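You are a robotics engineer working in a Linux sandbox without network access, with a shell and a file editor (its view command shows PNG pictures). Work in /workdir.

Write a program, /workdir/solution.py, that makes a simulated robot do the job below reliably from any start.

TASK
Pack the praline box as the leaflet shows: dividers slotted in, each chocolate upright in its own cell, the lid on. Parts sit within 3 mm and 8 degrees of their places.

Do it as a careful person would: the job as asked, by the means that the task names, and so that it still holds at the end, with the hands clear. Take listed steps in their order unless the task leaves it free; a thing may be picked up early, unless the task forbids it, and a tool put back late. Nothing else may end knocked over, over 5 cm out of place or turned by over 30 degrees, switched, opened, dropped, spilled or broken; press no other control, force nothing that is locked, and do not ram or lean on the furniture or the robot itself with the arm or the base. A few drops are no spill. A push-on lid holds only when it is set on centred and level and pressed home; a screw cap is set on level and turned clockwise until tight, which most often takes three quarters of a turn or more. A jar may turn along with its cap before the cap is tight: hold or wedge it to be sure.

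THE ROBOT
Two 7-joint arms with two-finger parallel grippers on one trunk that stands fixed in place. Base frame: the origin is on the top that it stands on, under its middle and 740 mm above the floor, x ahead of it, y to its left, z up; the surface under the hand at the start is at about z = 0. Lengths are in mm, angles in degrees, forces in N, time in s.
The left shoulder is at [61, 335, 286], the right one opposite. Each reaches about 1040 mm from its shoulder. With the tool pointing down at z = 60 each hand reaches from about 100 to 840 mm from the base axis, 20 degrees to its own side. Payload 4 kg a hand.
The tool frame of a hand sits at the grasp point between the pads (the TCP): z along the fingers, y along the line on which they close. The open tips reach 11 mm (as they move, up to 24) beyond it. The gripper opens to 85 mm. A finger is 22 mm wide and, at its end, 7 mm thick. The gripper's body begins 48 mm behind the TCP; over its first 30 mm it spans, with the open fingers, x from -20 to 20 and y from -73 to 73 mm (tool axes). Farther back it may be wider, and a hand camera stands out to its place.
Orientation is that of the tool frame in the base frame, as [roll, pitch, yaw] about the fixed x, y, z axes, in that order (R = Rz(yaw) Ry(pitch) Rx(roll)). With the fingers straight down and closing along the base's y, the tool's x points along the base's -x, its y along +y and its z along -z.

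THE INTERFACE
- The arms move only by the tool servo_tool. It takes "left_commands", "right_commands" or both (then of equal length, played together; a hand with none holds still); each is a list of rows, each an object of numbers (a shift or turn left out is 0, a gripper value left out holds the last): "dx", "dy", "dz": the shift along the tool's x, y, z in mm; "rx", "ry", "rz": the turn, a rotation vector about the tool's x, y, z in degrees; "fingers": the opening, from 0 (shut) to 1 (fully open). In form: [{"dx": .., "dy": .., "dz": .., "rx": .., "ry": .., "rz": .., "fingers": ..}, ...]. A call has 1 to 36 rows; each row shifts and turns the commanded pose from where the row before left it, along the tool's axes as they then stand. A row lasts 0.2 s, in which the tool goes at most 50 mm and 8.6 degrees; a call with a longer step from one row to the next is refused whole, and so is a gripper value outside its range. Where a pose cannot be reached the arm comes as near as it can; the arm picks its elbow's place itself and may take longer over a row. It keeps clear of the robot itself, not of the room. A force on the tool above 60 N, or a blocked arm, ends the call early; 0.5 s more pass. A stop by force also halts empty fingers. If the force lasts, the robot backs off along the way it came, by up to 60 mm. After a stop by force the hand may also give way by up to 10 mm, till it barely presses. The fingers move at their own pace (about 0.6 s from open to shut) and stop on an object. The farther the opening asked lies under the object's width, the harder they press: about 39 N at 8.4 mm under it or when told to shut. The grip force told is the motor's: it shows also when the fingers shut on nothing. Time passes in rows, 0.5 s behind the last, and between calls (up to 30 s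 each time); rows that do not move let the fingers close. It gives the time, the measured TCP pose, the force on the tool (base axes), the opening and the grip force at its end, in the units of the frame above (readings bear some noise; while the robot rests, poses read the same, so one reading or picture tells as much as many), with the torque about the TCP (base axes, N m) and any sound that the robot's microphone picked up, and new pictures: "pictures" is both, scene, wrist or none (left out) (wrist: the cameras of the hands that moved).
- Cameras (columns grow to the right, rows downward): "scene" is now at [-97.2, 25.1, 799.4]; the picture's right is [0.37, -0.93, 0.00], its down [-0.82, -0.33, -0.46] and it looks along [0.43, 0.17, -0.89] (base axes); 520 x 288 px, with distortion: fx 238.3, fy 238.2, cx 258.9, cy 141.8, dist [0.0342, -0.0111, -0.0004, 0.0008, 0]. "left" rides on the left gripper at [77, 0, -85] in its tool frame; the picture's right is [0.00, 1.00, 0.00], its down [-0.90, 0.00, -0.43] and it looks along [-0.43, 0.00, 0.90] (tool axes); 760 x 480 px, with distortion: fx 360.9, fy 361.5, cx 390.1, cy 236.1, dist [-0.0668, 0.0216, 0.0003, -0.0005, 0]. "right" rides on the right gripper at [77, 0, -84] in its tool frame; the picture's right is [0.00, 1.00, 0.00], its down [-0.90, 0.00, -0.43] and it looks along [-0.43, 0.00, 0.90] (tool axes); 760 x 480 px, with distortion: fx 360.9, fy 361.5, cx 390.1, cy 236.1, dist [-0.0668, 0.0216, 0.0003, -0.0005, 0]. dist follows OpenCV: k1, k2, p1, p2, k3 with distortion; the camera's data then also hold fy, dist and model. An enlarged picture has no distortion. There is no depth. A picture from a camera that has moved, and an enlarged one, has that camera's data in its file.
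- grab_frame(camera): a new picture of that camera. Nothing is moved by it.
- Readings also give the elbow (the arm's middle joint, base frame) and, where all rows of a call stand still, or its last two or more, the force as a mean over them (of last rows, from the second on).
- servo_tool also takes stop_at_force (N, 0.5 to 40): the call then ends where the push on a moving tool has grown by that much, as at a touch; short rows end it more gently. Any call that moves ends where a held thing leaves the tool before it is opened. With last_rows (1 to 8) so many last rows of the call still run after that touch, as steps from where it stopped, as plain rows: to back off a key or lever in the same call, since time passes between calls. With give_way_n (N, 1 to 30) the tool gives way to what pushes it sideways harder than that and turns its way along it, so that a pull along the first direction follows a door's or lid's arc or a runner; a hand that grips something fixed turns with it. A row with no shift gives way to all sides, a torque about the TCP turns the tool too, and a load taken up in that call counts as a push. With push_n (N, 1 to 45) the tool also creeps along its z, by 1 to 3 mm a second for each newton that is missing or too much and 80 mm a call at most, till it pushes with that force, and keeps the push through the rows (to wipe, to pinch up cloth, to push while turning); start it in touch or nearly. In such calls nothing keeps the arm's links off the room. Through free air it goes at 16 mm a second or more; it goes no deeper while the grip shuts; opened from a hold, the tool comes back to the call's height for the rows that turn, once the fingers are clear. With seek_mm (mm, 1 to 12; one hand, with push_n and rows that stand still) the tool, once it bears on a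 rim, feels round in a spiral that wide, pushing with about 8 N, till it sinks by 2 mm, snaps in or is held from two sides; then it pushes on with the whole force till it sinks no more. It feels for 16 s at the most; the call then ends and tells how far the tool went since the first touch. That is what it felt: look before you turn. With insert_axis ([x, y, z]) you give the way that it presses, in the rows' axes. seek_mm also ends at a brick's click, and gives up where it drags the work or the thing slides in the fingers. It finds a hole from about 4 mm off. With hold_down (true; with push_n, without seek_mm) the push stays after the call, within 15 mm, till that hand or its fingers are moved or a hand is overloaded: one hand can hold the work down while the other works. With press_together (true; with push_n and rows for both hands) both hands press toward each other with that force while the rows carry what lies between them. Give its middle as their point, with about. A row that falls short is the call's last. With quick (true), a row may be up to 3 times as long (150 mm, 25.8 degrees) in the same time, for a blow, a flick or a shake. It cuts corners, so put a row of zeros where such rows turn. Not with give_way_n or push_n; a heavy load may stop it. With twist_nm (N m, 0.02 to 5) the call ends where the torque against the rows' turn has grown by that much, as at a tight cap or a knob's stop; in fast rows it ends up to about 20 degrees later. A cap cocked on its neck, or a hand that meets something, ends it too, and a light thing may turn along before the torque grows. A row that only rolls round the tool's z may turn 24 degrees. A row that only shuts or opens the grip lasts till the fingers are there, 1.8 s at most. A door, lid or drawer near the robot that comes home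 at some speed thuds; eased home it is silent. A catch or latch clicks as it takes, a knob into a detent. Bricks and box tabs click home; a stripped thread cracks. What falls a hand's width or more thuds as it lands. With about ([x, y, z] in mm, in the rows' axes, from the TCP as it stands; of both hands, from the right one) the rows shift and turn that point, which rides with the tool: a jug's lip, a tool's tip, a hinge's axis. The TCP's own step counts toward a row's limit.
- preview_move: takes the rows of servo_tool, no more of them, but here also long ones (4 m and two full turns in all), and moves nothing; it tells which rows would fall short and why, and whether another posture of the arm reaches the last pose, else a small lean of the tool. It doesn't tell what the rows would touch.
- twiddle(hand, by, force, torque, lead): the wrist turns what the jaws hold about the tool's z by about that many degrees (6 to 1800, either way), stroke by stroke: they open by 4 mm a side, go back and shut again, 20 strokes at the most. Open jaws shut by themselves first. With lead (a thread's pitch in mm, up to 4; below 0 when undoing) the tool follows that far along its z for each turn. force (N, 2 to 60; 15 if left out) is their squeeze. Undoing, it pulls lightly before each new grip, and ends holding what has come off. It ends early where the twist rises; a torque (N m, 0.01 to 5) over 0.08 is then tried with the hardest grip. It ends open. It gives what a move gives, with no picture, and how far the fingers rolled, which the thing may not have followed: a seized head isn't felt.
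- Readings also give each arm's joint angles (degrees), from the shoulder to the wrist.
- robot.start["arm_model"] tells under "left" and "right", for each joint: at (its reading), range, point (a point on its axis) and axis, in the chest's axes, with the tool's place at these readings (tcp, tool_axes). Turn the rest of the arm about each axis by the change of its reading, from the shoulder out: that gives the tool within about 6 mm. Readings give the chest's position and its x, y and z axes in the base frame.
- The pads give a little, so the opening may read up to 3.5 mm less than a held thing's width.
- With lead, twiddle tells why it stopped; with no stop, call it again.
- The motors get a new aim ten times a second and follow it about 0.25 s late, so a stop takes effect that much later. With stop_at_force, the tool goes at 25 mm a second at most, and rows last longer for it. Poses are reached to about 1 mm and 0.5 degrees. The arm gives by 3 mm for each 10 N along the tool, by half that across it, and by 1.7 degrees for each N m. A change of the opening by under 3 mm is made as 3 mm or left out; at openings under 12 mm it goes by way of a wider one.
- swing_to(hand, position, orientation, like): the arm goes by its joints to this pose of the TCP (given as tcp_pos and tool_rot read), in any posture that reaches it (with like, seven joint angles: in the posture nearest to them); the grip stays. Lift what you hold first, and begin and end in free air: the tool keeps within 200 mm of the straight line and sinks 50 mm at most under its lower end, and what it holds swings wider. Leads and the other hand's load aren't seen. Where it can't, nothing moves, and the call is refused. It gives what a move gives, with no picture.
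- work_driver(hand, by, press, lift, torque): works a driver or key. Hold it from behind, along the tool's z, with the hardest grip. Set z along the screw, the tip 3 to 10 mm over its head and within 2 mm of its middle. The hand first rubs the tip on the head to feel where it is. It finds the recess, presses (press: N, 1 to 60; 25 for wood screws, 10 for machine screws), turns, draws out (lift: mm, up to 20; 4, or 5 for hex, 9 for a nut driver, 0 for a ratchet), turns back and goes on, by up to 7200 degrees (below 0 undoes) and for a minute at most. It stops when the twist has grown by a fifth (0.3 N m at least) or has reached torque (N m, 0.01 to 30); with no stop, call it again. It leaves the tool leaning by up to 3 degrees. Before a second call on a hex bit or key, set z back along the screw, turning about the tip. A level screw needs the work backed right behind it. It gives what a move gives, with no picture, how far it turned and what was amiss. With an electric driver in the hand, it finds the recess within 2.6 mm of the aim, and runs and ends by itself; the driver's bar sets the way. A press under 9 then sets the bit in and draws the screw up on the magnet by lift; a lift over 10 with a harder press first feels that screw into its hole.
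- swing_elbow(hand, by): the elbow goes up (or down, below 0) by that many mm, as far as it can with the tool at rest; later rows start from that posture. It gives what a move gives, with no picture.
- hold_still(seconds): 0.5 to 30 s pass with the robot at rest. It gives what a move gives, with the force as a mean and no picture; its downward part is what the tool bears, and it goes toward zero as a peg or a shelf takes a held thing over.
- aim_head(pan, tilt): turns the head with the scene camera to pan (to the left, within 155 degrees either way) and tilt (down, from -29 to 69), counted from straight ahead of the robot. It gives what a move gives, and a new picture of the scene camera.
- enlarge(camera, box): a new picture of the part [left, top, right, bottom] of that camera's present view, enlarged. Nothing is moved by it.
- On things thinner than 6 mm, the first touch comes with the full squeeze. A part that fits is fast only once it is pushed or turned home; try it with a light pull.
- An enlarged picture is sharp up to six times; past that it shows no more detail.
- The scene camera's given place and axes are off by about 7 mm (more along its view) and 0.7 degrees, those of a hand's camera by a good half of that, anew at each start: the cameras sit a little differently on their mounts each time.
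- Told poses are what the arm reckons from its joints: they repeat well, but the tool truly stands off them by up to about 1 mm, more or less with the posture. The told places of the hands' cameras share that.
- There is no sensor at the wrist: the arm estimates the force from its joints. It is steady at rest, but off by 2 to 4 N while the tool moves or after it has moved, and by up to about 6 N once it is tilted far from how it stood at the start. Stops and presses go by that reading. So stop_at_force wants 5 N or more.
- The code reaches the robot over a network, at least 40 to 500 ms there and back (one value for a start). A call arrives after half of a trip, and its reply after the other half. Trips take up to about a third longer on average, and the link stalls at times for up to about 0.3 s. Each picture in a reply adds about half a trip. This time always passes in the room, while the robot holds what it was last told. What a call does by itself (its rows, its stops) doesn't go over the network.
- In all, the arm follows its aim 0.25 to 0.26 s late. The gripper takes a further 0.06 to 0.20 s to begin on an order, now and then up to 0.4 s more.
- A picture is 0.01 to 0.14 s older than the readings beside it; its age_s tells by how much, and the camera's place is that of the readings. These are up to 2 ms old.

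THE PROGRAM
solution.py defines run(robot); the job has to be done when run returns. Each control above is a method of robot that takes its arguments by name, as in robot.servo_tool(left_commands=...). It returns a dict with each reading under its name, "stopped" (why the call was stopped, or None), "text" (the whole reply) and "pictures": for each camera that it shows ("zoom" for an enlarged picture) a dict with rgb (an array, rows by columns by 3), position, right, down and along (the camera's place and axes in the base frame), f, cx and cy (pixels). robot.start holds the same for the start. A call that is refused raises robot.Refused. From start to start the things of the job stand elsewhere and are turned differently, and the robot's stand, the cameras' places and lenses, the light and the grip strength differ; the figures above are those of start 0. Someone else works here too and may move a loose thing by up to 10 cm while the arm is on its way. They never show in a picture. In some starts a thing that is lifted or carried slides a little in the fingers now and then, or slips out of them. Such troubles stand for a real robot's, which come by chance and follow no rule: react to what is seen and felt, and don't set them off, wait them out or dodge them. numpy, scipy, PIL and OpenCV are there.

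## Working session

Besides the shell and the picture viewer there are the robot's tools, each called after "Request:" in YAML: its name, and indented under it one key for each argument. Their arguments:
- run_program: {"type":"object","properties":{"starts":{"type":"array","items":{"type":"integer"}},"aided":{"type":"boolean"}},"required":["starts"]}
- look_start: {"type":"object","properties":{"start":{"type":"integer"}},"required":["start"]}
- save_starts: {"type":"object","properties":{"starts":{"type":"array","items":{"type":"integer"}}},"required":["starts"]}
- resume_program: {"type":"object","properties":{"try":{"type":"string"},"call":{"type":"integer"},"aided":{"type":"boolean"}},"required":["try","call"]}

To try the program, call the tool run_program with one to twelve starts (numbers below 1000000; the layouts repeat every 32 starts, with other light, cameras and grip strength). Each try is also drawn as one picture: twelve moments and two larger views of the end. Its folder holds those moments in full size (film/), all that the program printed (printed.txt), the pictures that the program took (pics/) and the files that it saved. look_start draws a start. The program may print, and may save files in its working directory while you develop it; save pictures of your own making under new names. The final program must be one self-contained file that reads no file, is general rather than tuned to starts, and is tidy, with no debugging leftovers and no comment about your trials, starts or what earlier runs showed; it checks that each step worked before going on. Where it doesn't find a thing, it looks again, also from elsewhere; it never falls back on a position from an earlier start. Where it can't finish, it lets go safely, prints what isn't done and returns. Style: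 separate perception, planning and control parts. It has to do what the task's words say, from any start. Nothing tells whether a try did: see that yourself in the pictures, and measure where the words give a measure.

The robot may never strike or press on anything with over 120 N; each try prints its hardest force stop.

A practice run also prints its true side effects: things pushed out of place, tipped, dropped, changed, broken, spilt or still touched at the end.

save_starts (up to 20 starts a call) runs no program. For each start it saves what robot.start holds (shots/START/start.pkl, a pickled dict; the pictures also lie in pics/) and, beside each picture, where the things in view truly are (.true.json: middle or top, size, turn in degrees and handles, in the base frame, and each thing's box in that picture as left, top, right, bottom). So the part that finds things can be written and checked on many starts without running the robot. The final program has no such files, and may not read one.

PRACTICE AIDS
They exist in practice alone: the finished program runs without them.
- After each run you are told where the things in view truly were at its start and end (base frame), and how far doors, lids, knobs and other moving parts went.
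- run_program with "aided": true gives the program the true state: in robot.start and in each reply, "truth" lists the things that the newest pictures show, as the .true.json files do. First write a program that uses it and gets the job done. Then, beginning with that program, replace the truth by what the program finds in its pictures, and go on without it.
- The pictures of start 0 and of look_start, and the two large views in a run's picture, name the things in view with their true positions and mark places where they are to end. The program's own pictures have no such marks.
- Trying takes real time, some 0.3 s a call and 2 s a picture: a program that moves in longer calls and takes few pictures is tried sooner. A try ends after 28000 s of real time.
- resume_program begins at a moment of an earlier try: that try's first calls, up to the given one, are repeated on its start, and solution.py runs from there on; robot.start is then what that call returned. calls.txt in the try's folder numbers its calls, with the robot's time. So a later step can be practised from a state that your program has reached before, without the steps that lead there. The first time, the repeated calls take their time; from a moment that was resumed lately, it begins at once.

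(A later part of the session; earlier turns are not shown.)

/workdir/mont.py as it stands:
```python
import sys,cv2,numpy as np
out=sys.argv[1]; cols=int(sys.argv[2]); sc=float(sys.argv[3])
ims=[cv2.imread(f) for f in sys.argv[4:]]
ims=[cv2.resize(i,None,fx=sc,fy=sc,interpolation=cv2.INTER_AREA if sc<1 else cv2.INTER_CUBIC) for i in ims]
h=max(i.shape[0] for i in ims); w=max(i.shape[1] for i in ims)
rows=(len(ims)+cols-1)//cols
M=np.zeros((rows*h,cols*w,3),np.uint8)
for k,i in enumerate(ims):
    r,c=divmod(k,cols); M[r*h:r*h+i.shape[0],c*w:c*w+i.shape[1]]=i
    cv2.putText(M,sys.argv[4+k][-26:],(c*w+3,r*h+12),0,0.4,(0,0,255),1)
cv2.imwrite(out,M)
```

View /workdir/v/a.png

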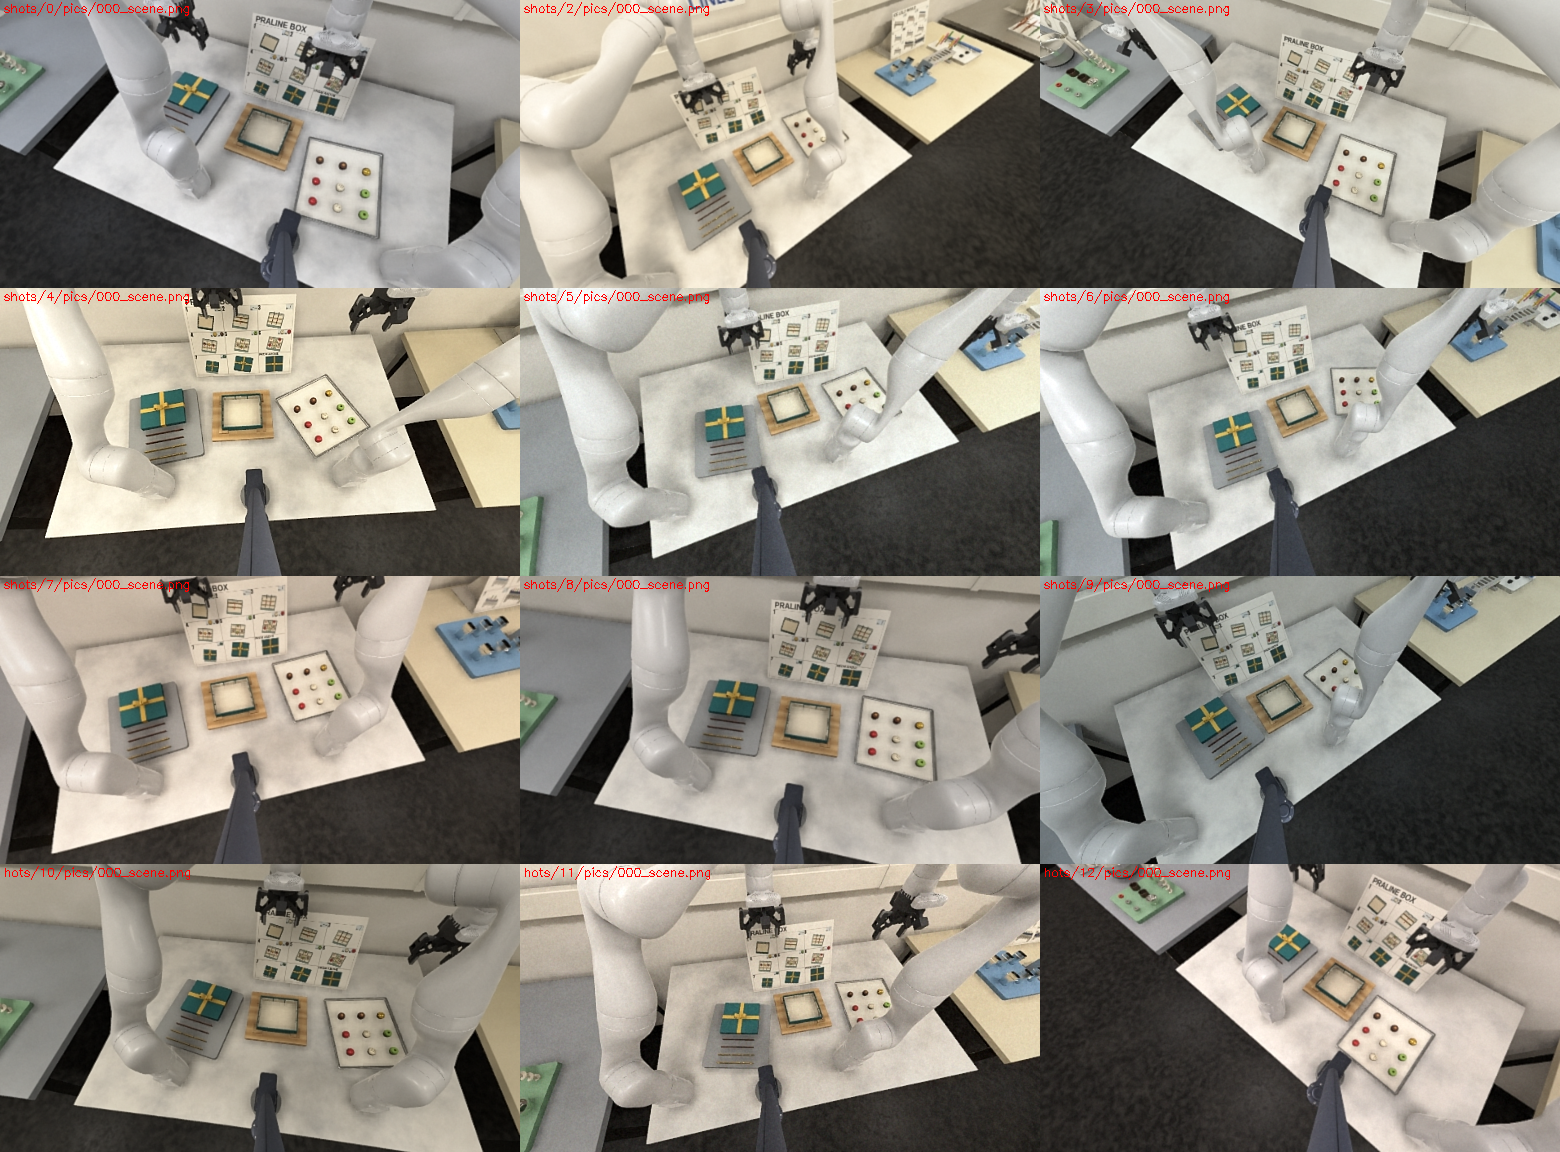

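View /workdir/v/b.png

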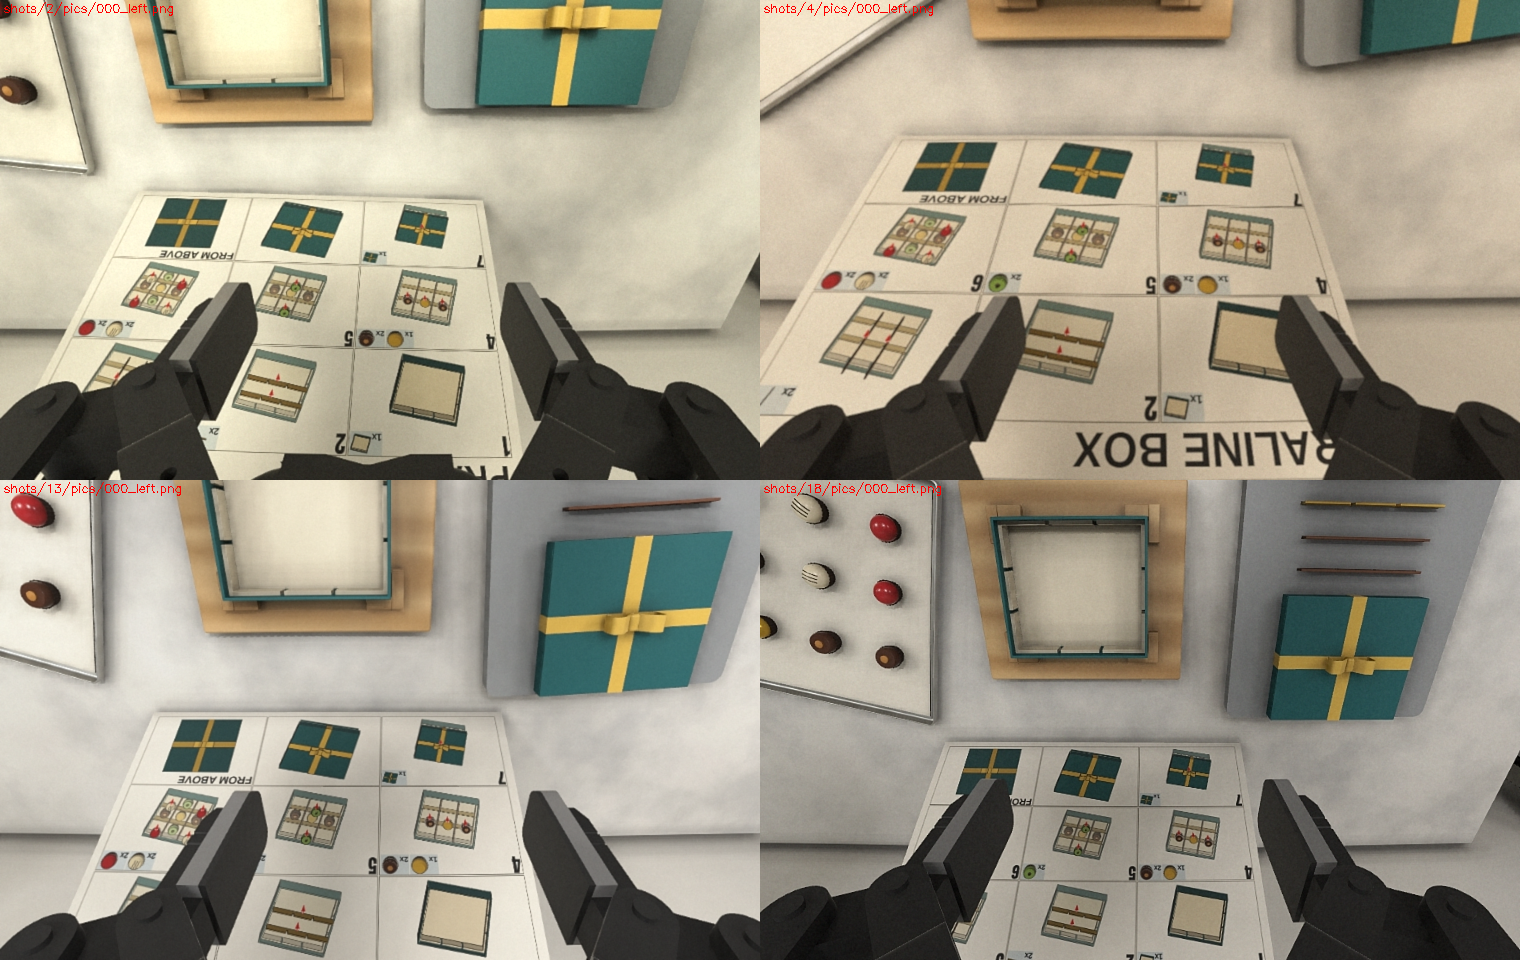

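```bash
cd /workdir; mkdir -p dev; cat > dev/base.py <<'E'
import numpy as np, cv2, pickle
from scipy.spatial.transform import Rotation as Rot

def rot_of(rpy): return Rot.from_euler('xyz', rpy, degrees=True).as_matrix()
DOWN = np.diag([-1.0, 1.0, -1.0])
def Rz(a): return Rot.from_euler('z', a, degrees=True).as_matrix()
def Ry(a): return Rot.from_euler('y', a, degrees=True).as_matrix()
def Rx(a): return Rot.from_euler('x', a, degrees=True).as_matrix()

class X:
    def __init__(s, robot):
        s.r = robot; s.last = robot.start; s.n = 0
    def pose(s, h):
        return np.array(s.last[h+'_tcp_pos'], float), rot_of(s.last[h+'_tool_rot'])
    def rows(s, h, p1, R1, step=45, ang=8, fingers=None):
        p0, R0 = s.pose(h)
        rv = Rot.from_matrix(R0.T @ R1).as_rotvec(degrees=True)
        n = max(1, int(np.ceil(max(np.linalg.norm(p1-p0)/step, np.linalg.norm(rv)/ang))))
        out = []; R = R0
        for i in range(n):
            d = R.T @ (p1-p0)/n
            row = dict(dx=d[0], dy=d[1], dz=d[2], rx=rv[0]/n, ry=rv[1]/n, rz=rv[2]/n)
            row = {k: float(v) for k, v in row.items()}
            if fingers is not None: row['fingers'] = fingers
            out.append(row); R = R @ Rot.from_rotvec(rv/n, degrees=True).as_matrix()
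        return out
    def go(s, h, p, R=None, step=45, fingers=None, **kw):
        p = np.array(p, float)
        if R is None: R = s.pose(h)[1]
        rows = s.rows(h, p, R, step, fingers=fingers)
        while rows:
            s.last = s.r.servo_tool(**{h+'_commands': rows[:36]}, **kw); rows = rows[36:]
        s.show(h, p)
        return s.last
    def show(s, h, p=None):
        L = s.last
        print(h, 't', L['time'], 'want', None if p is None else np.round(p,1), 'at', L[h+'_tcp_pos'], L[h+'_tool_rot'], 'F', L[h+'_ft_force'], 'w', L[h+'_grip_width'], L[h+'_grasp_force'], 'J', L[h+'_joint angles'], L['stopped'])
    def grip(s, h, w, n=3):
        s.last = s.r.servo_tool(**{h+'_commands': [dict(fingers=float(np.clip(w/85,0,1)))]+[dict(dx=0.0)]*n}); s.show(h)
    def snap(s, cam, name, box=None):
        o = s.r.grab_frame(camera=cam) if box is None else s.r.enlarge(camera=cam, box=box)
        pic = o['pictures'][cam if box is None else 'zoom']
        cv2.imwrite(name+'.png', pic['rgb'][:, :, ::-1])
        pickle.dump(dict(pic=pic, rd={k: v for k, v in o.items() if k != 'pictures'}), open(name+'.pkl', 'wb'))
        return pic
E
cat > dev/e1.py <<'E'
def run(robot):
    x = X(robot)
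    print(robot.start.get('truth'))
    # leaflet
    x.go('left', [380, 60, 330], DOWN)
    x.go('left', [450, 20, 300], Ry(-25) @ DOWN)
    x.snap('left', 'leaf')
    x.snap('left', 'leafz0', [150, 0, 630, 300])
    x.go('left', [330, 35, 200], DOWN)
    x.snap('left', 'box200')
    x.go('left', [325, 35, 110], DOWN)
    x.snap('left', 'box110')
    x.snap('left', 'box110z', [200, 0, 580, 240])
    x.go('left', [325, 35, 110], Rz(90) @ DOWN)
    x.snap('left', 'box110b')
    x.go('left', [325, 35, 160], DOWN)
    x.go('left', [359, 348, 140], Rz(8) @ DOWN)
    x.snap('left', 'lid')
    x.snap('left', 'lidz', [290, 100, 490, 226])
    x.go('left', [359, 348, 110], Rz(98) @ DOWN)
    x.snap('left', 'lid2')
    x.go('left', [230, 328, 110], Rz(8) @ DOWN)
    x.snap('left', 'strips')
    x.go('left', [200, 328, 90], Rz(8) @ Ry(-25) @ DOWN)
    x.snap('left', 'strips2')
    x.go('right', [300, -290, 200], DOWN)
    x.snap('right', 'tray')
    x.go('right', [300, -290, 80], DOWN)
    x.snap('right', 'tray2')
    x.go('right', [270, -290, 70], Ry(-30) @ DOWN)
    x.snap('right', 'tray3')
    x.snap('scene', 'sc')
    x.snap('scene', 'scz', [185, 0, 300, 95])
    print(x.last['text'])
E
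cat dev/base.py dev/e1.py > solution.py
```

```text
(no output)
```

Request:
run_program:
  starts: [4]
  aided: true

```text
start 4: the program ran to its end; ended at 32 s after 29 calls; force stops 0; side effects: none; picture: runs/004_start4/film.png
truly, at the start (base frame, mm): long divider strip middle [159.0, 318.0, 22.0], turned -82.0 degrees; long divider strip middle [192.0, 323.0, 22.0], turned -82.0 degrees; short divider strip middle [225.0, 328.0, 22.0], turned -82.0 degrees; short divider strip middle [257.0, 333.0, 22.0], turned -82.0 degrees; ribboned lid middle [359.0, 348.0, 38.0], turned -82.0 degrees; cherry bonbon middle [261.0, -226.0, 16.0], turned -64.0 degrees; pistachio praline middle [330.0, -370.0, 16.0], turned -24.0 degrees; white truffle middle [296.0, -298.0, 16.0], turned 16.0 degrees; hazelnut praline middle [368.0, -264.0, 16.0], turned 56.0 degrees; foil bonbon middle [402.0, -336.0, 16.0], turned 96.0 degrees; hazelnut praline middle [333.0, -191.0, 16.0], turned 136.0 degrees; white truffle middle [232.0, -328.0, 16.0], turned 176.0 degrees; pistachio praline middle [267.0, -400.0, 16.0], turned -144.0 degrees; cherry bonbon middle [198.0, -256.0, 16.0], turned -104.0 degrees; praline leaflet middle [622.0, 18.0, 133.0], turned -91.0 degrees; praline box middle [325.0, 35.0, 34.0], turned -90.0 degrees
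truly, at the end (base frame, mm): long divider strip middle [159.0, 318.0, 22.0], turned -82.0 degrees; long divider strip middle [192.0, 323.0, 22.0], turned -82.0 degrees; short divider strip middle [225.0, 328.0, 22.0], turned -82.0 degrees; short divider strip middle [257.0, 333.0, 22.0], turned -82.0 degrees; ribboned lid middle [359.0, 348.0, 38.0], turned -82.0 degrees; cherry bonbon middle [261.0, -226.0, 16.0], turned -64.0 degrees; pistachio praline middle [330.0, -370.0, 16.0], turned -24.0 degrees; white truffle middle [296.0, -298.0, 16.0], turned 16.0 degrees; hazelnut praline middle [368.0, -264.0, 16.0], turned 56.0 degrees; foil bonbon middle [402.0, -336.0, 16.0], turned 96.0 degrees; hazelnut praline middle [333.0, -191.0, 16.0], turned 136.0 degrees; white truffle middle [232.0, -328.0, 16.0], turned 176.0 degrees; pistachio praline middle [267.0, -400.0, 16.0], turned -144.0 degrees; cherry bonbon middle [198.0, -256.0, 16.0], turned -104.0 degrees; praline tray middle [314.0, -289.0, 6.0], turned -64.0 degrees; divider board middle [291.0, 338.0, 10.0], turned -82.0 degrees
, -0.9] w 85.1 0.0 J [28.1, 30.7, -27.5, 111.6, 20.4, 42.7, 112.3] None
left t 10.6 want [325.  35. 110.] at [324.9, 34.2, 110.3] [-179.8, 0.0, -89.7] F [0.2, -2.2, 0.1] w 85.1 0.1 J [45.0, 27.4, -4.1, 112.4, 3.2, 40.1, 38.7] None
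left t 14.0 want [325.  35. 160.] at [325.7, 35.7, 159.2] [180.0, 0.0, 179.5] F [-1.5, -2.4, -0.1] w 85.1 0.0 J [26.7, 25.3, -28.8, 108.0, 15.5, 50.4, 117.4] None
left t 16.9 want [359. 348. 140.] at [358.1, 347.8, 139.6] [-180.0, -0.1, -171.8] F [-1.4, -2.6, -0.2] w 85.1 0.1 J [-22.0, 15.6, -22.0, 126.5, 9.1, 39.4, 165.5] None
left t 20.6 want [359. 348. 110.] at [358.8, 347.3, 109.0] [-179.9, -0.3, -81.9] F [-0.7, -2.8, 1.8] w 85.1 0.0 J [-4.2, 18.4, -0.5, 129.7, -0.2, 31.9, 85.9] None
left t 24.7 want [230. 328. 110.] at [255.0, 333.1, 111.2] [179.9, -0.1, -154.6] F [-1.9, -0.6, 1.1] w 85.1 0.0 J [-38.2, 11.5, -42.0, 144.9, 16.9, 27.7, 136.3] None
left t 25.9 want [200. 328.  90.] at [255.0, 333.0, 111.1] [179.9, -0.1, -154.6] F [-1.9, -0.7, 1.0] w 85.1 0.1 J [-38.1, 11.6, -41.9, 144.9, 16.9, 27.6, 136.3] None
right t 28.1 want [ 300. -290.  200.] at [299.4, -290.3, 199.8] [-179.9, 0.1, 179.9] F [0.1, -1.5, 1.2] w 85.1 0.1 J [112.6, -34.4, 73.2, 130.7, 36.6, 65.5, 120.2] None
right t 29.7 want [ 300. -290.   80.] at [301.0, -289.3, 80.4] [180.0, -0.1, -180.0] F [0.6, -0.1, 1.0] w 85.1 0.0 J [135.4, -39.4, 107.3, 142.5, 62.0, 43.2, 102.7] None
right t 30.9 want [ 270. -290.   70.] at [298.4, -290.3, 80.6] [-179.9, 2.0, -179.9] F [-0.4, -0.8, -1.3] w 85.1 0.0 J [136.2, -35.8, 109.9, 144.7, 64.1, 38.7, 101.1] None
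time: 30.9
left_tcp_pos: [255.0, 333.1, 111.1]
left_tool_rot: [179.9, -0.1, -154.6]
left_ft_force: [-1.9, -0.7, 1.0]
left_ft_torque: [0.3, -0.38, 0.08]
left_grip_width: 85.1
left_grasp_force: 0.1
left_joint angles: [-38.1, 11.6, -41.9, 144.9, 16.9, 27.7, 136.3]
left_elbow: [119.1, 385.0, 699.1]
right_tcp_pos: [298.4, -290.3, 80.6]
right_tool_rot: [-179.9, 2.0, -179.9]
right_ft_force: [-0.4, -0.8, -1.3]
right_ft_torque: [0.2, 0.01, 0.15]
right_grip_width: 85.1
right_grasp_force: 0.0
right_joint angles: [136.2, -35.8, 109.9, 144.7, 64.1, 38.7, 101.1]
right_elbow: [244.0, -486.9, 630.0]
right hand out of reach, approached as far as the arm can: row 1 (row 1: joint 4 at its end (1 is at the shoulder); short by 6.0 mm and 5.0 degrees)
right joints allow a turn about the tool's z of: [340.0, -90.0]
chest position: [-0.1, -0.1, 285.7]
chest axes: [[1.0, 0.0, 0.0], [0.0, 1.0, 0.0], [0.0, 0.0, 1.0]]
head pan, tilt: [-4.2, 65.9]
```

```bash
cd /workdir/runs/004_start4; ls . pics film; cat printed.txt | cut -c1-260 | head -8; cat calls.txt | head -20
```

```text
.:
box110.pkl
box110.png
box110b.pkl
box110b.png
box110z.pkl
box110z.png
box200.pkl
box200.png
calls.txt
film
film.png
leaf.pkl
leaf.png
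leafz0.pkl
leafz0.png
lid.pkl
lid.png
lid2.pkl
lid2.png
lidz.pkl
lidz.png
pics
printed.txt
sc.pkl
sc.png
scz.pkl
scz.png
solution.py
strips.pkl
strips.png
strips2.pkl
strips2.png
tray.pkl
tray.png
tray2.pkl
tray2.png
tray3.pkl
tray3.png

film:
00_0s.png
01_5s.png
02_5s.png
03_11s.png
04_17s.png
05_17s.png
06_25s.png
07_25s.png
08_30s.png
09_31s.png
10_31s.png
11_32s.png

pics:
000_left.json
000_left.png
000_right.json
000_right.png
000_scene.json
000_scene.png
003_left.json
003_left.png
004_zoom.json
004_zoom.png
007_left.json
007_left.png
009_left.json
009_left.png
010_zoom.json
010_zoom.png
013_left.json
013_left.png
017_left.json
017_left.png
018_zoom.json
018_zoom.png
020_left.json
020_left.png
023_left.json
023_left.png
025_left.json
025_left.png
027_right.json
027_right.png
029_right.json
029_right.png
032_right.json
032_right.png
033_scene.json
033_scene.png
034_zoom.json
034_zoom.png
[{'name': 'long divider strip', 'centre': [159.0, 318.0, 22.0], 'size': [150.0, 3.0, 18.0], 'yaw': -82.0, 'tilt': 0, 'foot_top_z': [13.0, 31.0]}, {'name': 'long divider strip', 'centre': [192.0, 323.0, 22.0], 'size': [150.0, 3.0, 18.0], 'yaw': -82.0, 'tilt': 0
left t 1.6 want [380.  60. 330.] at [379.2, 59.9, 330.3] [-180.0, 0.1, -180.0] F [-0.2, -3.4, -0.1] w 85.1 0.1 J [17.4, 17.6, -31.3, 83.9, 9.2, 81.0, 131.0] None
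left t 3.2 want [450.  20. 300.] at [450.0, 19.9, 300.5] [179.8, 25.0, 179.7] F [-1.5, -1.9, -0.7] w 85.1 0.0 J [29.6, 17.4, -27.1, 94.7, 33.4, 58.8, 110.7] None
left t 5.4 want [330.  35. 200.] at [329.8, 33.8, 199.7] [-179.7, 0.0, -179.9] F [-0.1, -0.9, 0.0] w 85.1 0.0 J [22.6, 22.8, -33.5, 103.7, 14.5, 57.6, 118.0] None
left t 6.8 want [325.  35. 110.] at [325.1, 35.8, 109.5] [179.8, -0.1, -179.9] F [-1.2, -1.3, -0.9] w 85.1 0.0 J [28.1, 30.7, -27.5, 111.6, 20.4, 42.7, 112.3] None
left t 10.6 want [325.  35. 110.] at [324.9, 34.2, 110.3] [-179.8, 0.0, -89.7] F [0.2, -2.2, 0.1] w 85.1 0.1 J [45.0, 27.4, -4.1, 112.4, 3.2, 40.1, 38.7] None
left t 14.0 want [325.  35. 160.] at [325.7, 35.7, 159.2] [180.0, 0.0, 179.5] F [-1.5, -2.4, -0.1] w 85.1 0.0 J [26.7, 25.3, -28.8, 108.0, 15.5, 50.4, 117.4] None
left t 16.9 want [359. 348. 140.] at [358.1, 347.8, 139.6] [-180.0, -0.1, -171.8] F [-1.4, -2.6, -0.2] w 85.1 0.1 J [-22.0, 15.6, -22.0, 126.5, 9.1, 39.4, 165.5] None
1 1.6 s servo_tool
2 3.2 s servo_tool
3 3.4 s grab_frame
4 3.8 s enlarge
5 5.4 s servo_tool
6 5.6 s grab_frame
7 6.8 s servo_tool
8 7.0 s grab_frame
9 7.3 s enlarge
10 10.6 s servo_tool
11 10.7 s grab_frame
12 14.0 s servo_tool
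13 16.9 s servo_tool
14 17.1 s grab_frame
15 17.4 s enlarge
16 20.6 s servo_tool
17 20.9 s grab_frame
18 24.7 s servo_tool
19 24.9 s grab_frame
20 25.9 s servo_tool
```

View /workdir/runs/004_start4/film.png

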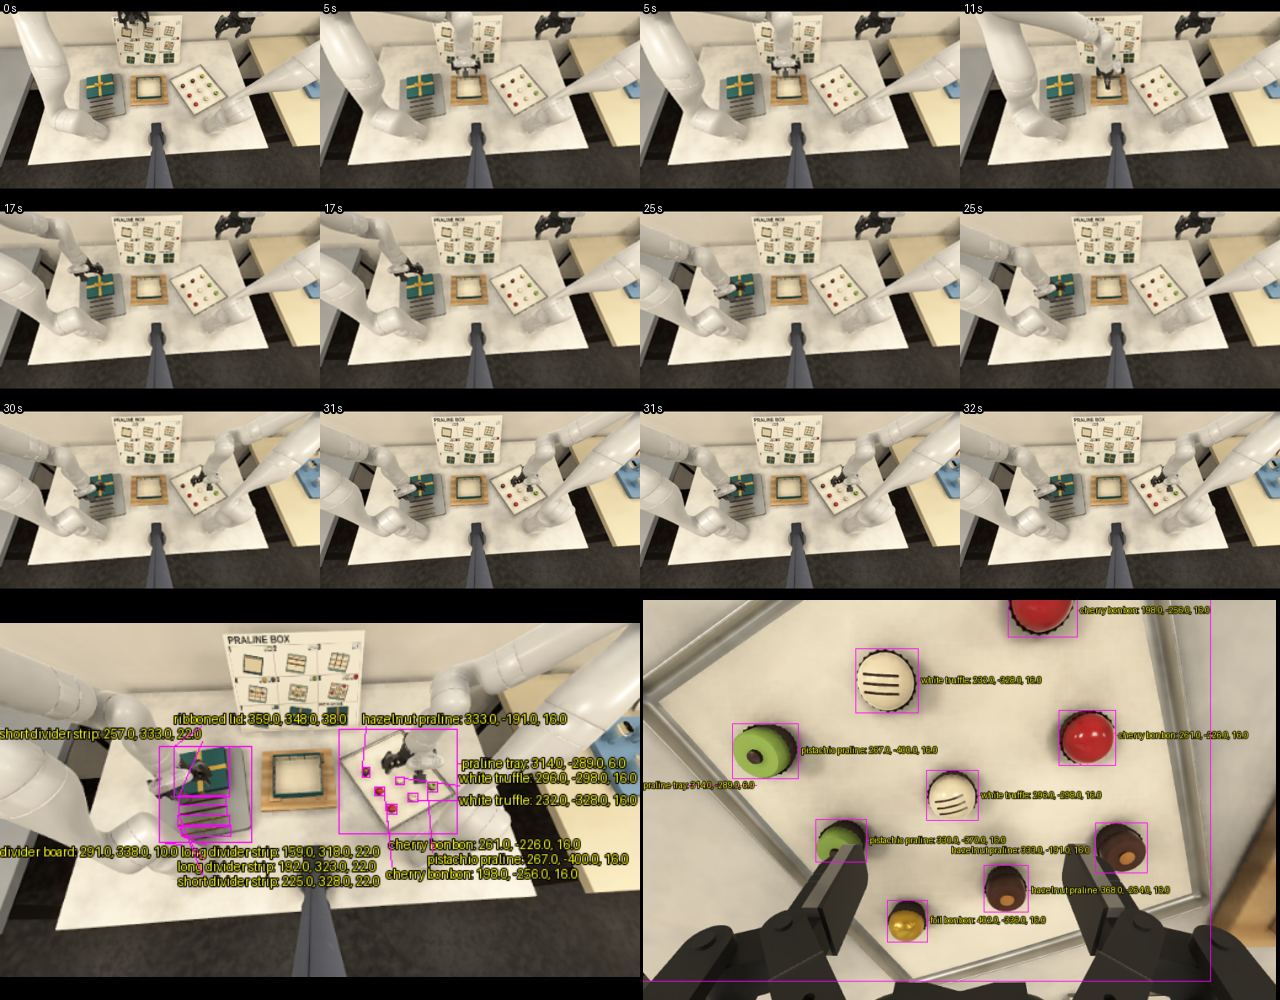

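```bash
cd /workdir/runs/004_start4; python3 - <<'E'
import cv2
for n in ['leaf','leafz0','scz']:
    i=cv2.imread(n+'.png'); print(i.shape)
a=cv2.rotate(cv2.imread('leaf.png'),cv2.ROTATE_180); cv2.imwrite('/workdir/v/a.png',cv2.resize(a,None,fx=2,fy=2,interpolation=cv2.INTER_CUBIC))
E
python3 /workdir/mont.py /workdir/v/b.png 2 1 box200.png box110.png box110z.png box110b.png;python3 /workdir/mont.py /workdir/v/c.png 2 1 lid.png lidz.png lid2.png strips.png
```

```text
(480, 760, 3)
(479, 760, 3)
(289, 520, 3)
```

View /workdir/runs/004_start4/scz.png

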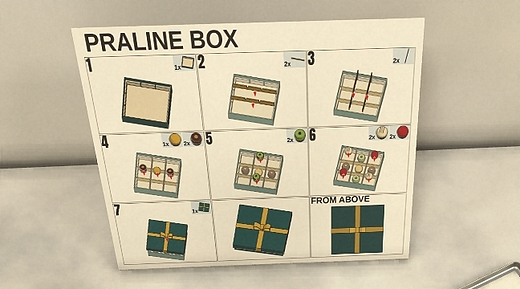

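View /workdir/v/b.png

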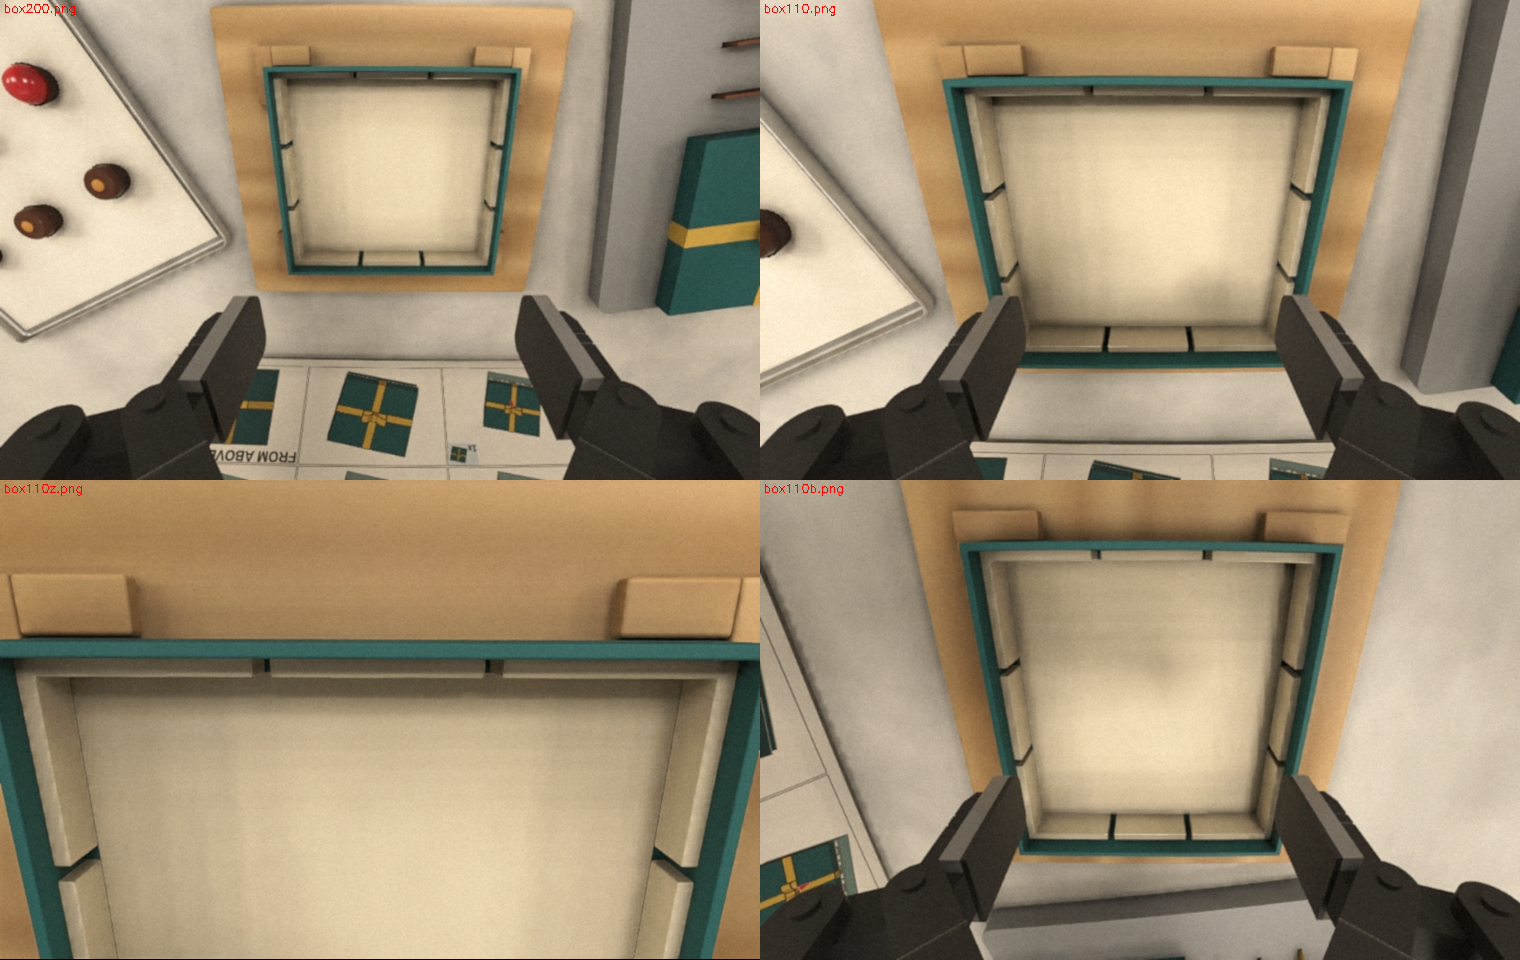

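View /workdir/v/c.png

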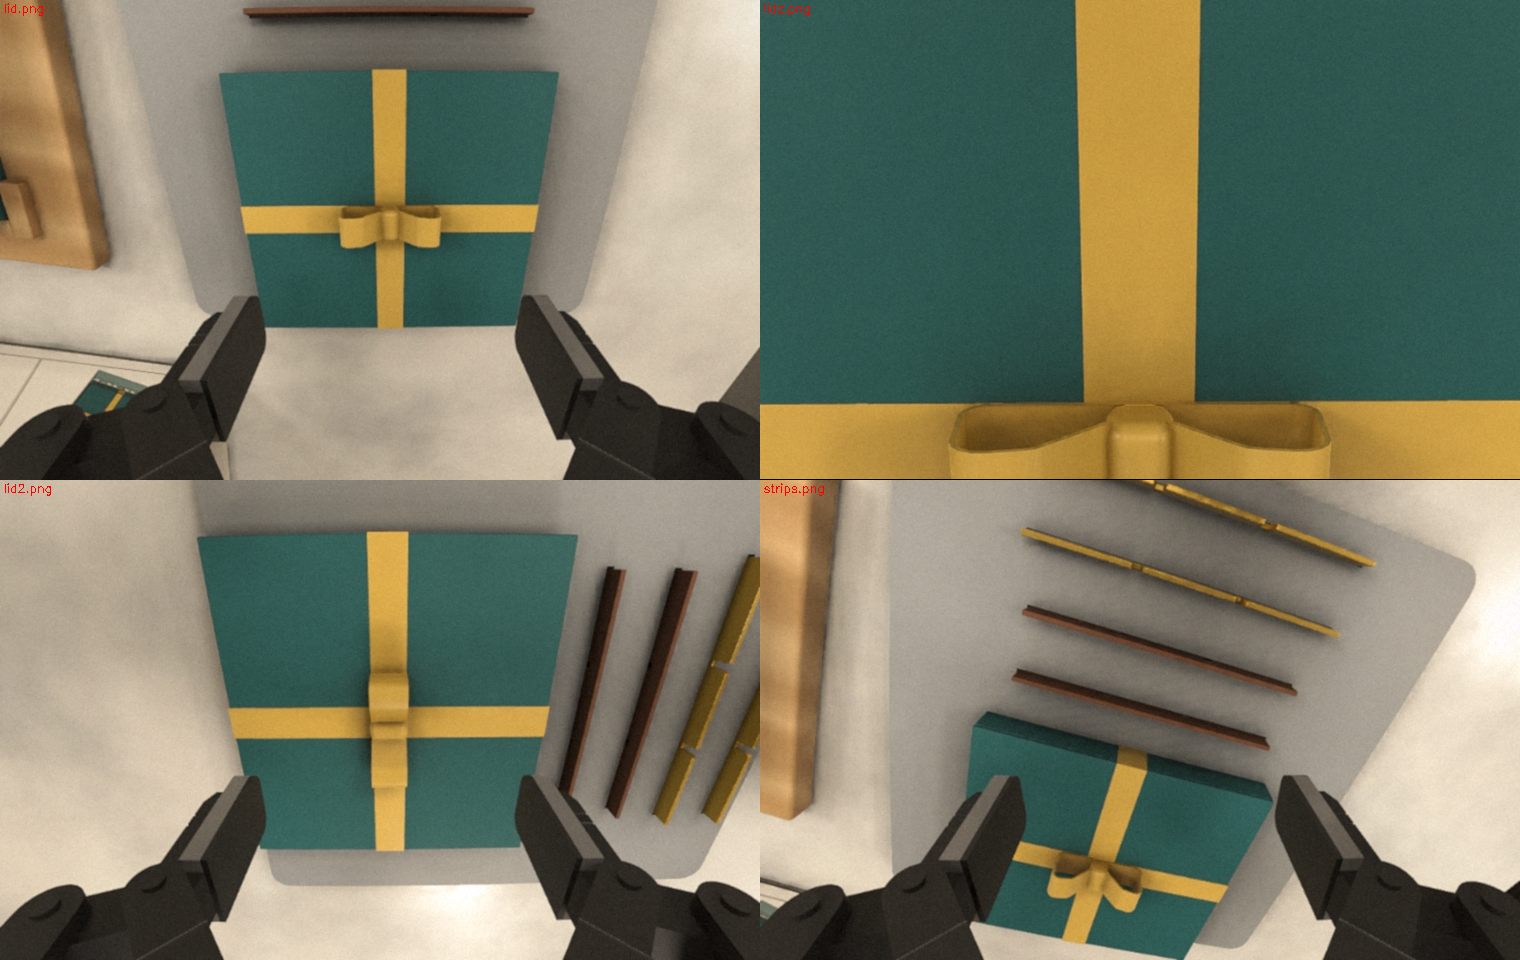

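View /workdir/v/a.png

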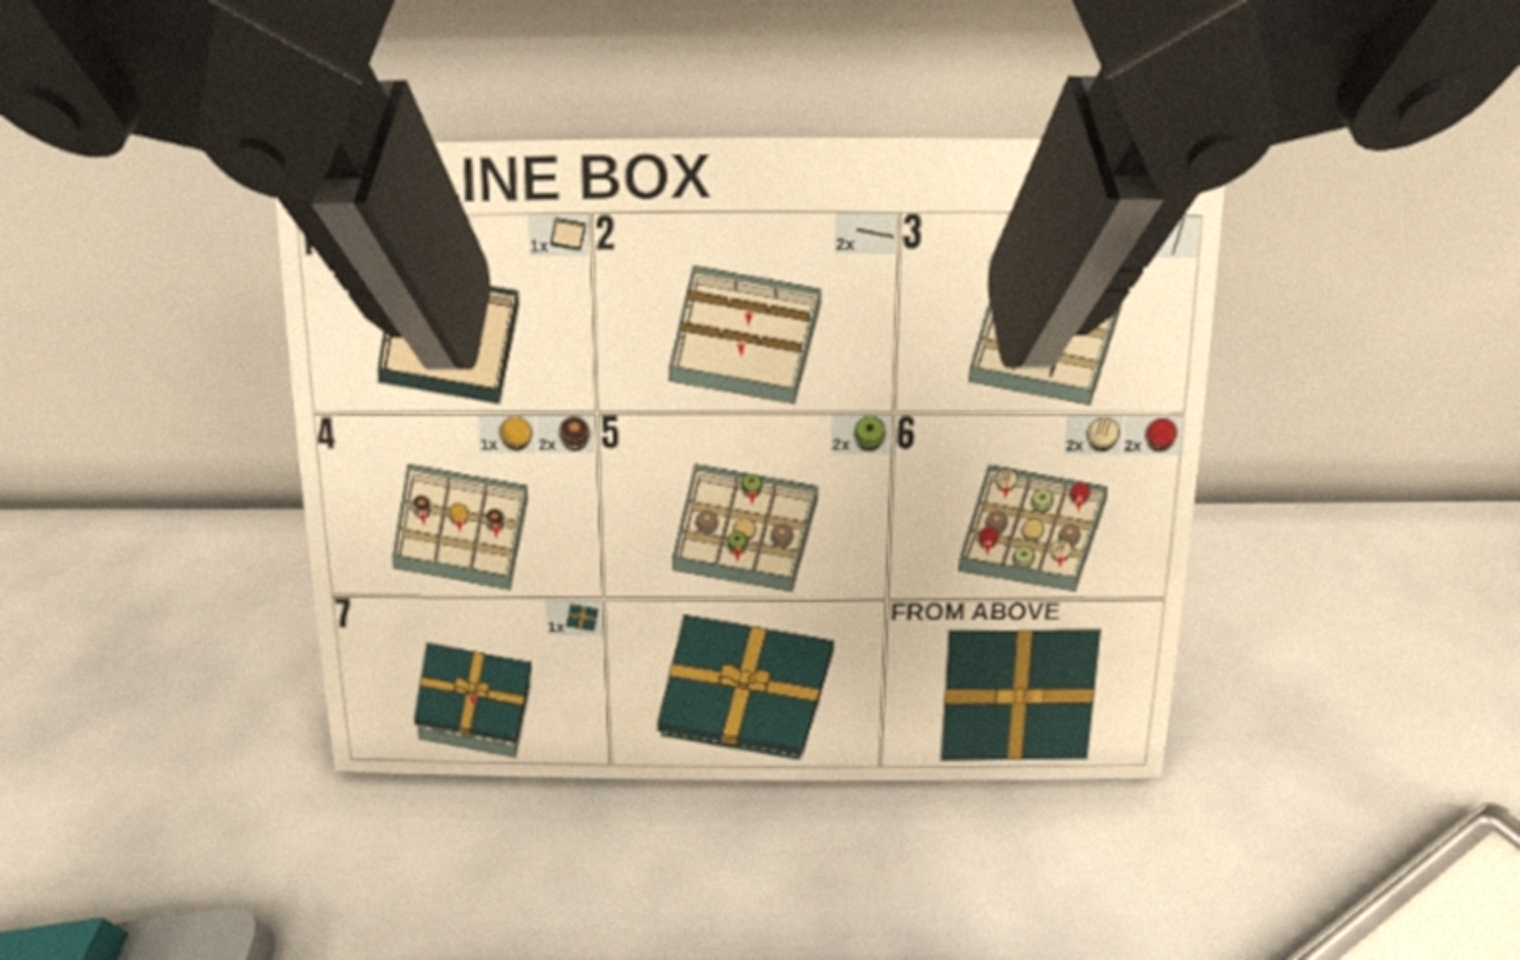

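```bash
cd /workdir; cat > dev/e2.py <<'E'
def run(robot):
    x = X(robot)
    x.go('left', [380, 300, 330], DOWN)
    p = x.snap('scene', 'sc')
    # leaflet panels through the head camera
    import itertools
    for i,(cx,cy) in enumerate([(208,34),(243,33),(276,32),(212,57),(243,56),(273,56),(215,76),(244,75),(273,75)]):
        x.snap('scene', f'p{i}', [cx-25, cy-14, cx+25, cy+14])
    x.go('left', [400, 20, 300], DOWN)
    x.go('left', [480, -40, 260], Ry(-25) @ DOWN)
    x.snap('left', 'leaf')
    for i in range(3):
      for j in range(3):
        x.snap('left', f'l{i}{j}', [150+j*160, i*100, 150+j*160+200, i*100+126])
E
cat dev/base.py dev/e2.py > solution.py
```

```text
(no output)
```

Request:
run_program:
  starts: [4]

```text
start 4: the program ran to its end; ended at 14 s after 23 calls; force stops 0; side effects: none; picture: runs/005_start4/film.png
truly, at the start (base frame, mm): long divider strip middle [159.0, 318.0, 22.0], turned -82.0 degrees; long divider strip middle [192.0, 323.0, 22.0], turned -82.0 degrees; short divider strip middle [225.0, 328.0, 22.0], turned -82.0 degrees; short divider strip middle [257.0, 333.0, 22.0], turned -82.0 degrees; ribboned lid middle [359.0, 348.0, 38.0], turned -82.0 degrees; cherry bonbon middle [261.0, -226.0, 16.0], turned -64.0 degrees; pistachio praline middle [330.0, -370.0, 16.0], turned -24.0 degrees; white truffle middle [296.0, -298.0, 16.0], turned 16.0 degrees; hazelnut praline middle [368.0, -264.0, 16.0], turned 56.0 degrees; foil bonbon middle [402.0, -336.0, 16.0], turned 96.0 degrees; hazelnut praline middle [333.0, -191.0, 16.0], turned 136.0 degrees; white truffle middle [232.0, -328.0, 16.0], turned 176.0 degrees; pistachio praline middle [267.0, -400.0, 16.0], turned -144.0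 degrees; cherry bonbon middle [198.0, -256.0, 16.0], turned -104.0 degrees; praline leaflet middle [622.0, 18.0, 133.0], turned -91.0 degrees; praline box middle [325.0, 35.0, 34.0], turned -90.0 degrees
truly, at the end (base frame, mm): long divider strip middle [159.0, 318.0, 22.0], turned -82.0 degrees; long divider strip middle [192.0, 323.0, 22.0], turned -82.0 degrees; short divider strip middle [225.0, 328.0, 22.0], turned -82.0 degrees; short divider strip middle [257.0, 333.0, 22.0], turned -82.0 degrees; ribboned lid middle [359.0, 348.0, 38.0], turned -82.0 degrees; cherry bonbon middle [261.0, -226.0, 16.0], turned -64.0 degrees; pistachio praline middle [330.0, -370.0, 16.0], turned -24.0 degrees; white truffle middle [296.0, -298.0, 16.0], turned 16.0 degrees; hazelnut praline middle [368.0, -264.0, 16.0], turned 56.0 degrees; foil bonbon middle [402.0, -336.0, 16.0], turned 96.0 degrees; hazelnut praline middle [333.0, -191.0, 16.0], turned 136.0 degrees; white truffle middle [232.0, -328.0, 16.0], turned 176.0 degrees; pistachio praline middle [267.0, -400.0, 16.0], turned -144.0 degrees; cherry bonbon middle [198.0, -256.0, 16.0], turned -104.0 degrees; praline leaflet middle [622.0, 18.0, 133.0], turned -91.0 degrees; praline box middle [325.0, 35.0, 34.0], turned -90.0 degrees
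left t 2.8 want [380. 300. 330.] at [380.7, 298.8, 330.2] [-180.0, -0.1, 179.9] F [-1.5, -0.7, 0.2] w 85.1 0.0 J [-18.0, 3.0, -24.4, 99.5, 1.2, 77.8, 173.4] None
left t 8.6 want [400.  20. 300.] at [399.9, 22.1, 300.4] [-180.0, -0.1, 180.0] F [0.2, -1.7, -0.4] w 85.1 0.0 J [19.4, 25.1, -35.2, 80.4, 14.4, 79.0, 125.2] None
left t 10.3 want [480. -40. 260.] at [480.1, -40.4, 259.9] [179.9, 25.1, 180.0] F [-1.7, -0.8, -0.2] w 85.1 0.0 J [34.9, 28.2, -26.3, 87.1, 39.5, 58.9, 104.4] None
```

```bash
cd /workdir/runs/005_start4; python3 - <<'E'
import cv2,numpy as np
ims=[cv2.rotate(cv2.imread(f'l{i}{j}.png'),cv2.ROTATE_180)[:479,:760] for i in (2,1) for j in (1,0)]
print([i.shape for i in ims])
cv2.imwrite('/workdir/v/a.png',np.vstack([np.hstack(ims[:2]),np.hstack(ims[2:])]))
E
cd /workdir; cat > dev/leafs.py <<'E'
import json,pickle,cv2,numpy as np
def proj(p,P):
    d=np.asarray(P,float)-p['position']; x=d@p['right']; y=d@p['down']; z=d@p['along']
    x=x/z;y=y/z; k1,k2,p1,p2,k3=p.get('dist',[0]*5); r=x*x+y*y; g=1+k1*r+k2*r*r
    return np.stack([p['f']*(x*g+2*p1*x*y+p2*(r+2*x*x))+p['cx'],p.get('fy',p['f'])*(y*g+p1*(r+2*y*y)+2*p2*x*y)+p['cy']],-1)
tiles=[]
for s in range(32):
    st=pickle.load(open(f'shots/{s}/start.pkl','rb'))
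    L=None
    for c in ['scene','left','right']:
        for t in json.load(open(f'shots/{s}/pics/000_{c}.true.json'))['things']:
            if 'leaflet' in t['name']: L=t
    if L is None: L=dict(centre=[600,{5:-200,18:35}[s],0],yaw=-90)
    a=np.radians(L['yaw']); ex=np.array([np.cos(a),np.sin(a),0]); ey=np.array([-np.sin(a),np.cos(a),0])
    c=np.array([*L['centre'][:2],0.])
    u,v=np.meshgrid(np.linspace(-210,210,380),np.linspace(0.72,0.2,150))
    P=c+u[...,None]*ex+(-96+v[...,None]*140)*ey+v[...,None]*np.array([0,0,265.])
    best=None
    for cam in ['left','right']:
        p=st['pictures'][cam]; m=proj(p,P).astype(np.float32)
        ok=((m[...,0]>0)&(m[...,0]<760)&(m[...,1]>0)&(m[...,1]<480))[:,250:].mean()
        if best is None or ok>best[0]: best=(ok,cv2.remap(p['rgb'],m[...,0],m[...,1],cv2.INTER_CUBIC))
    t=best[1][:,:,::-1].copy(); cv2.putText(t,str(s),(2,14),0,.5,(0,0,255),1); tiles.append(t)
cv2.imwrite('v/b.png',np.vstack([np.hstack(tiles[i:i+4]) for i in range(0,32,4)]))
E
python3 dev/leafs.py
```

```text
[(479, 760, 3), (479, 760, 3), (479, 760, 3), (479, 760, 3)]
```

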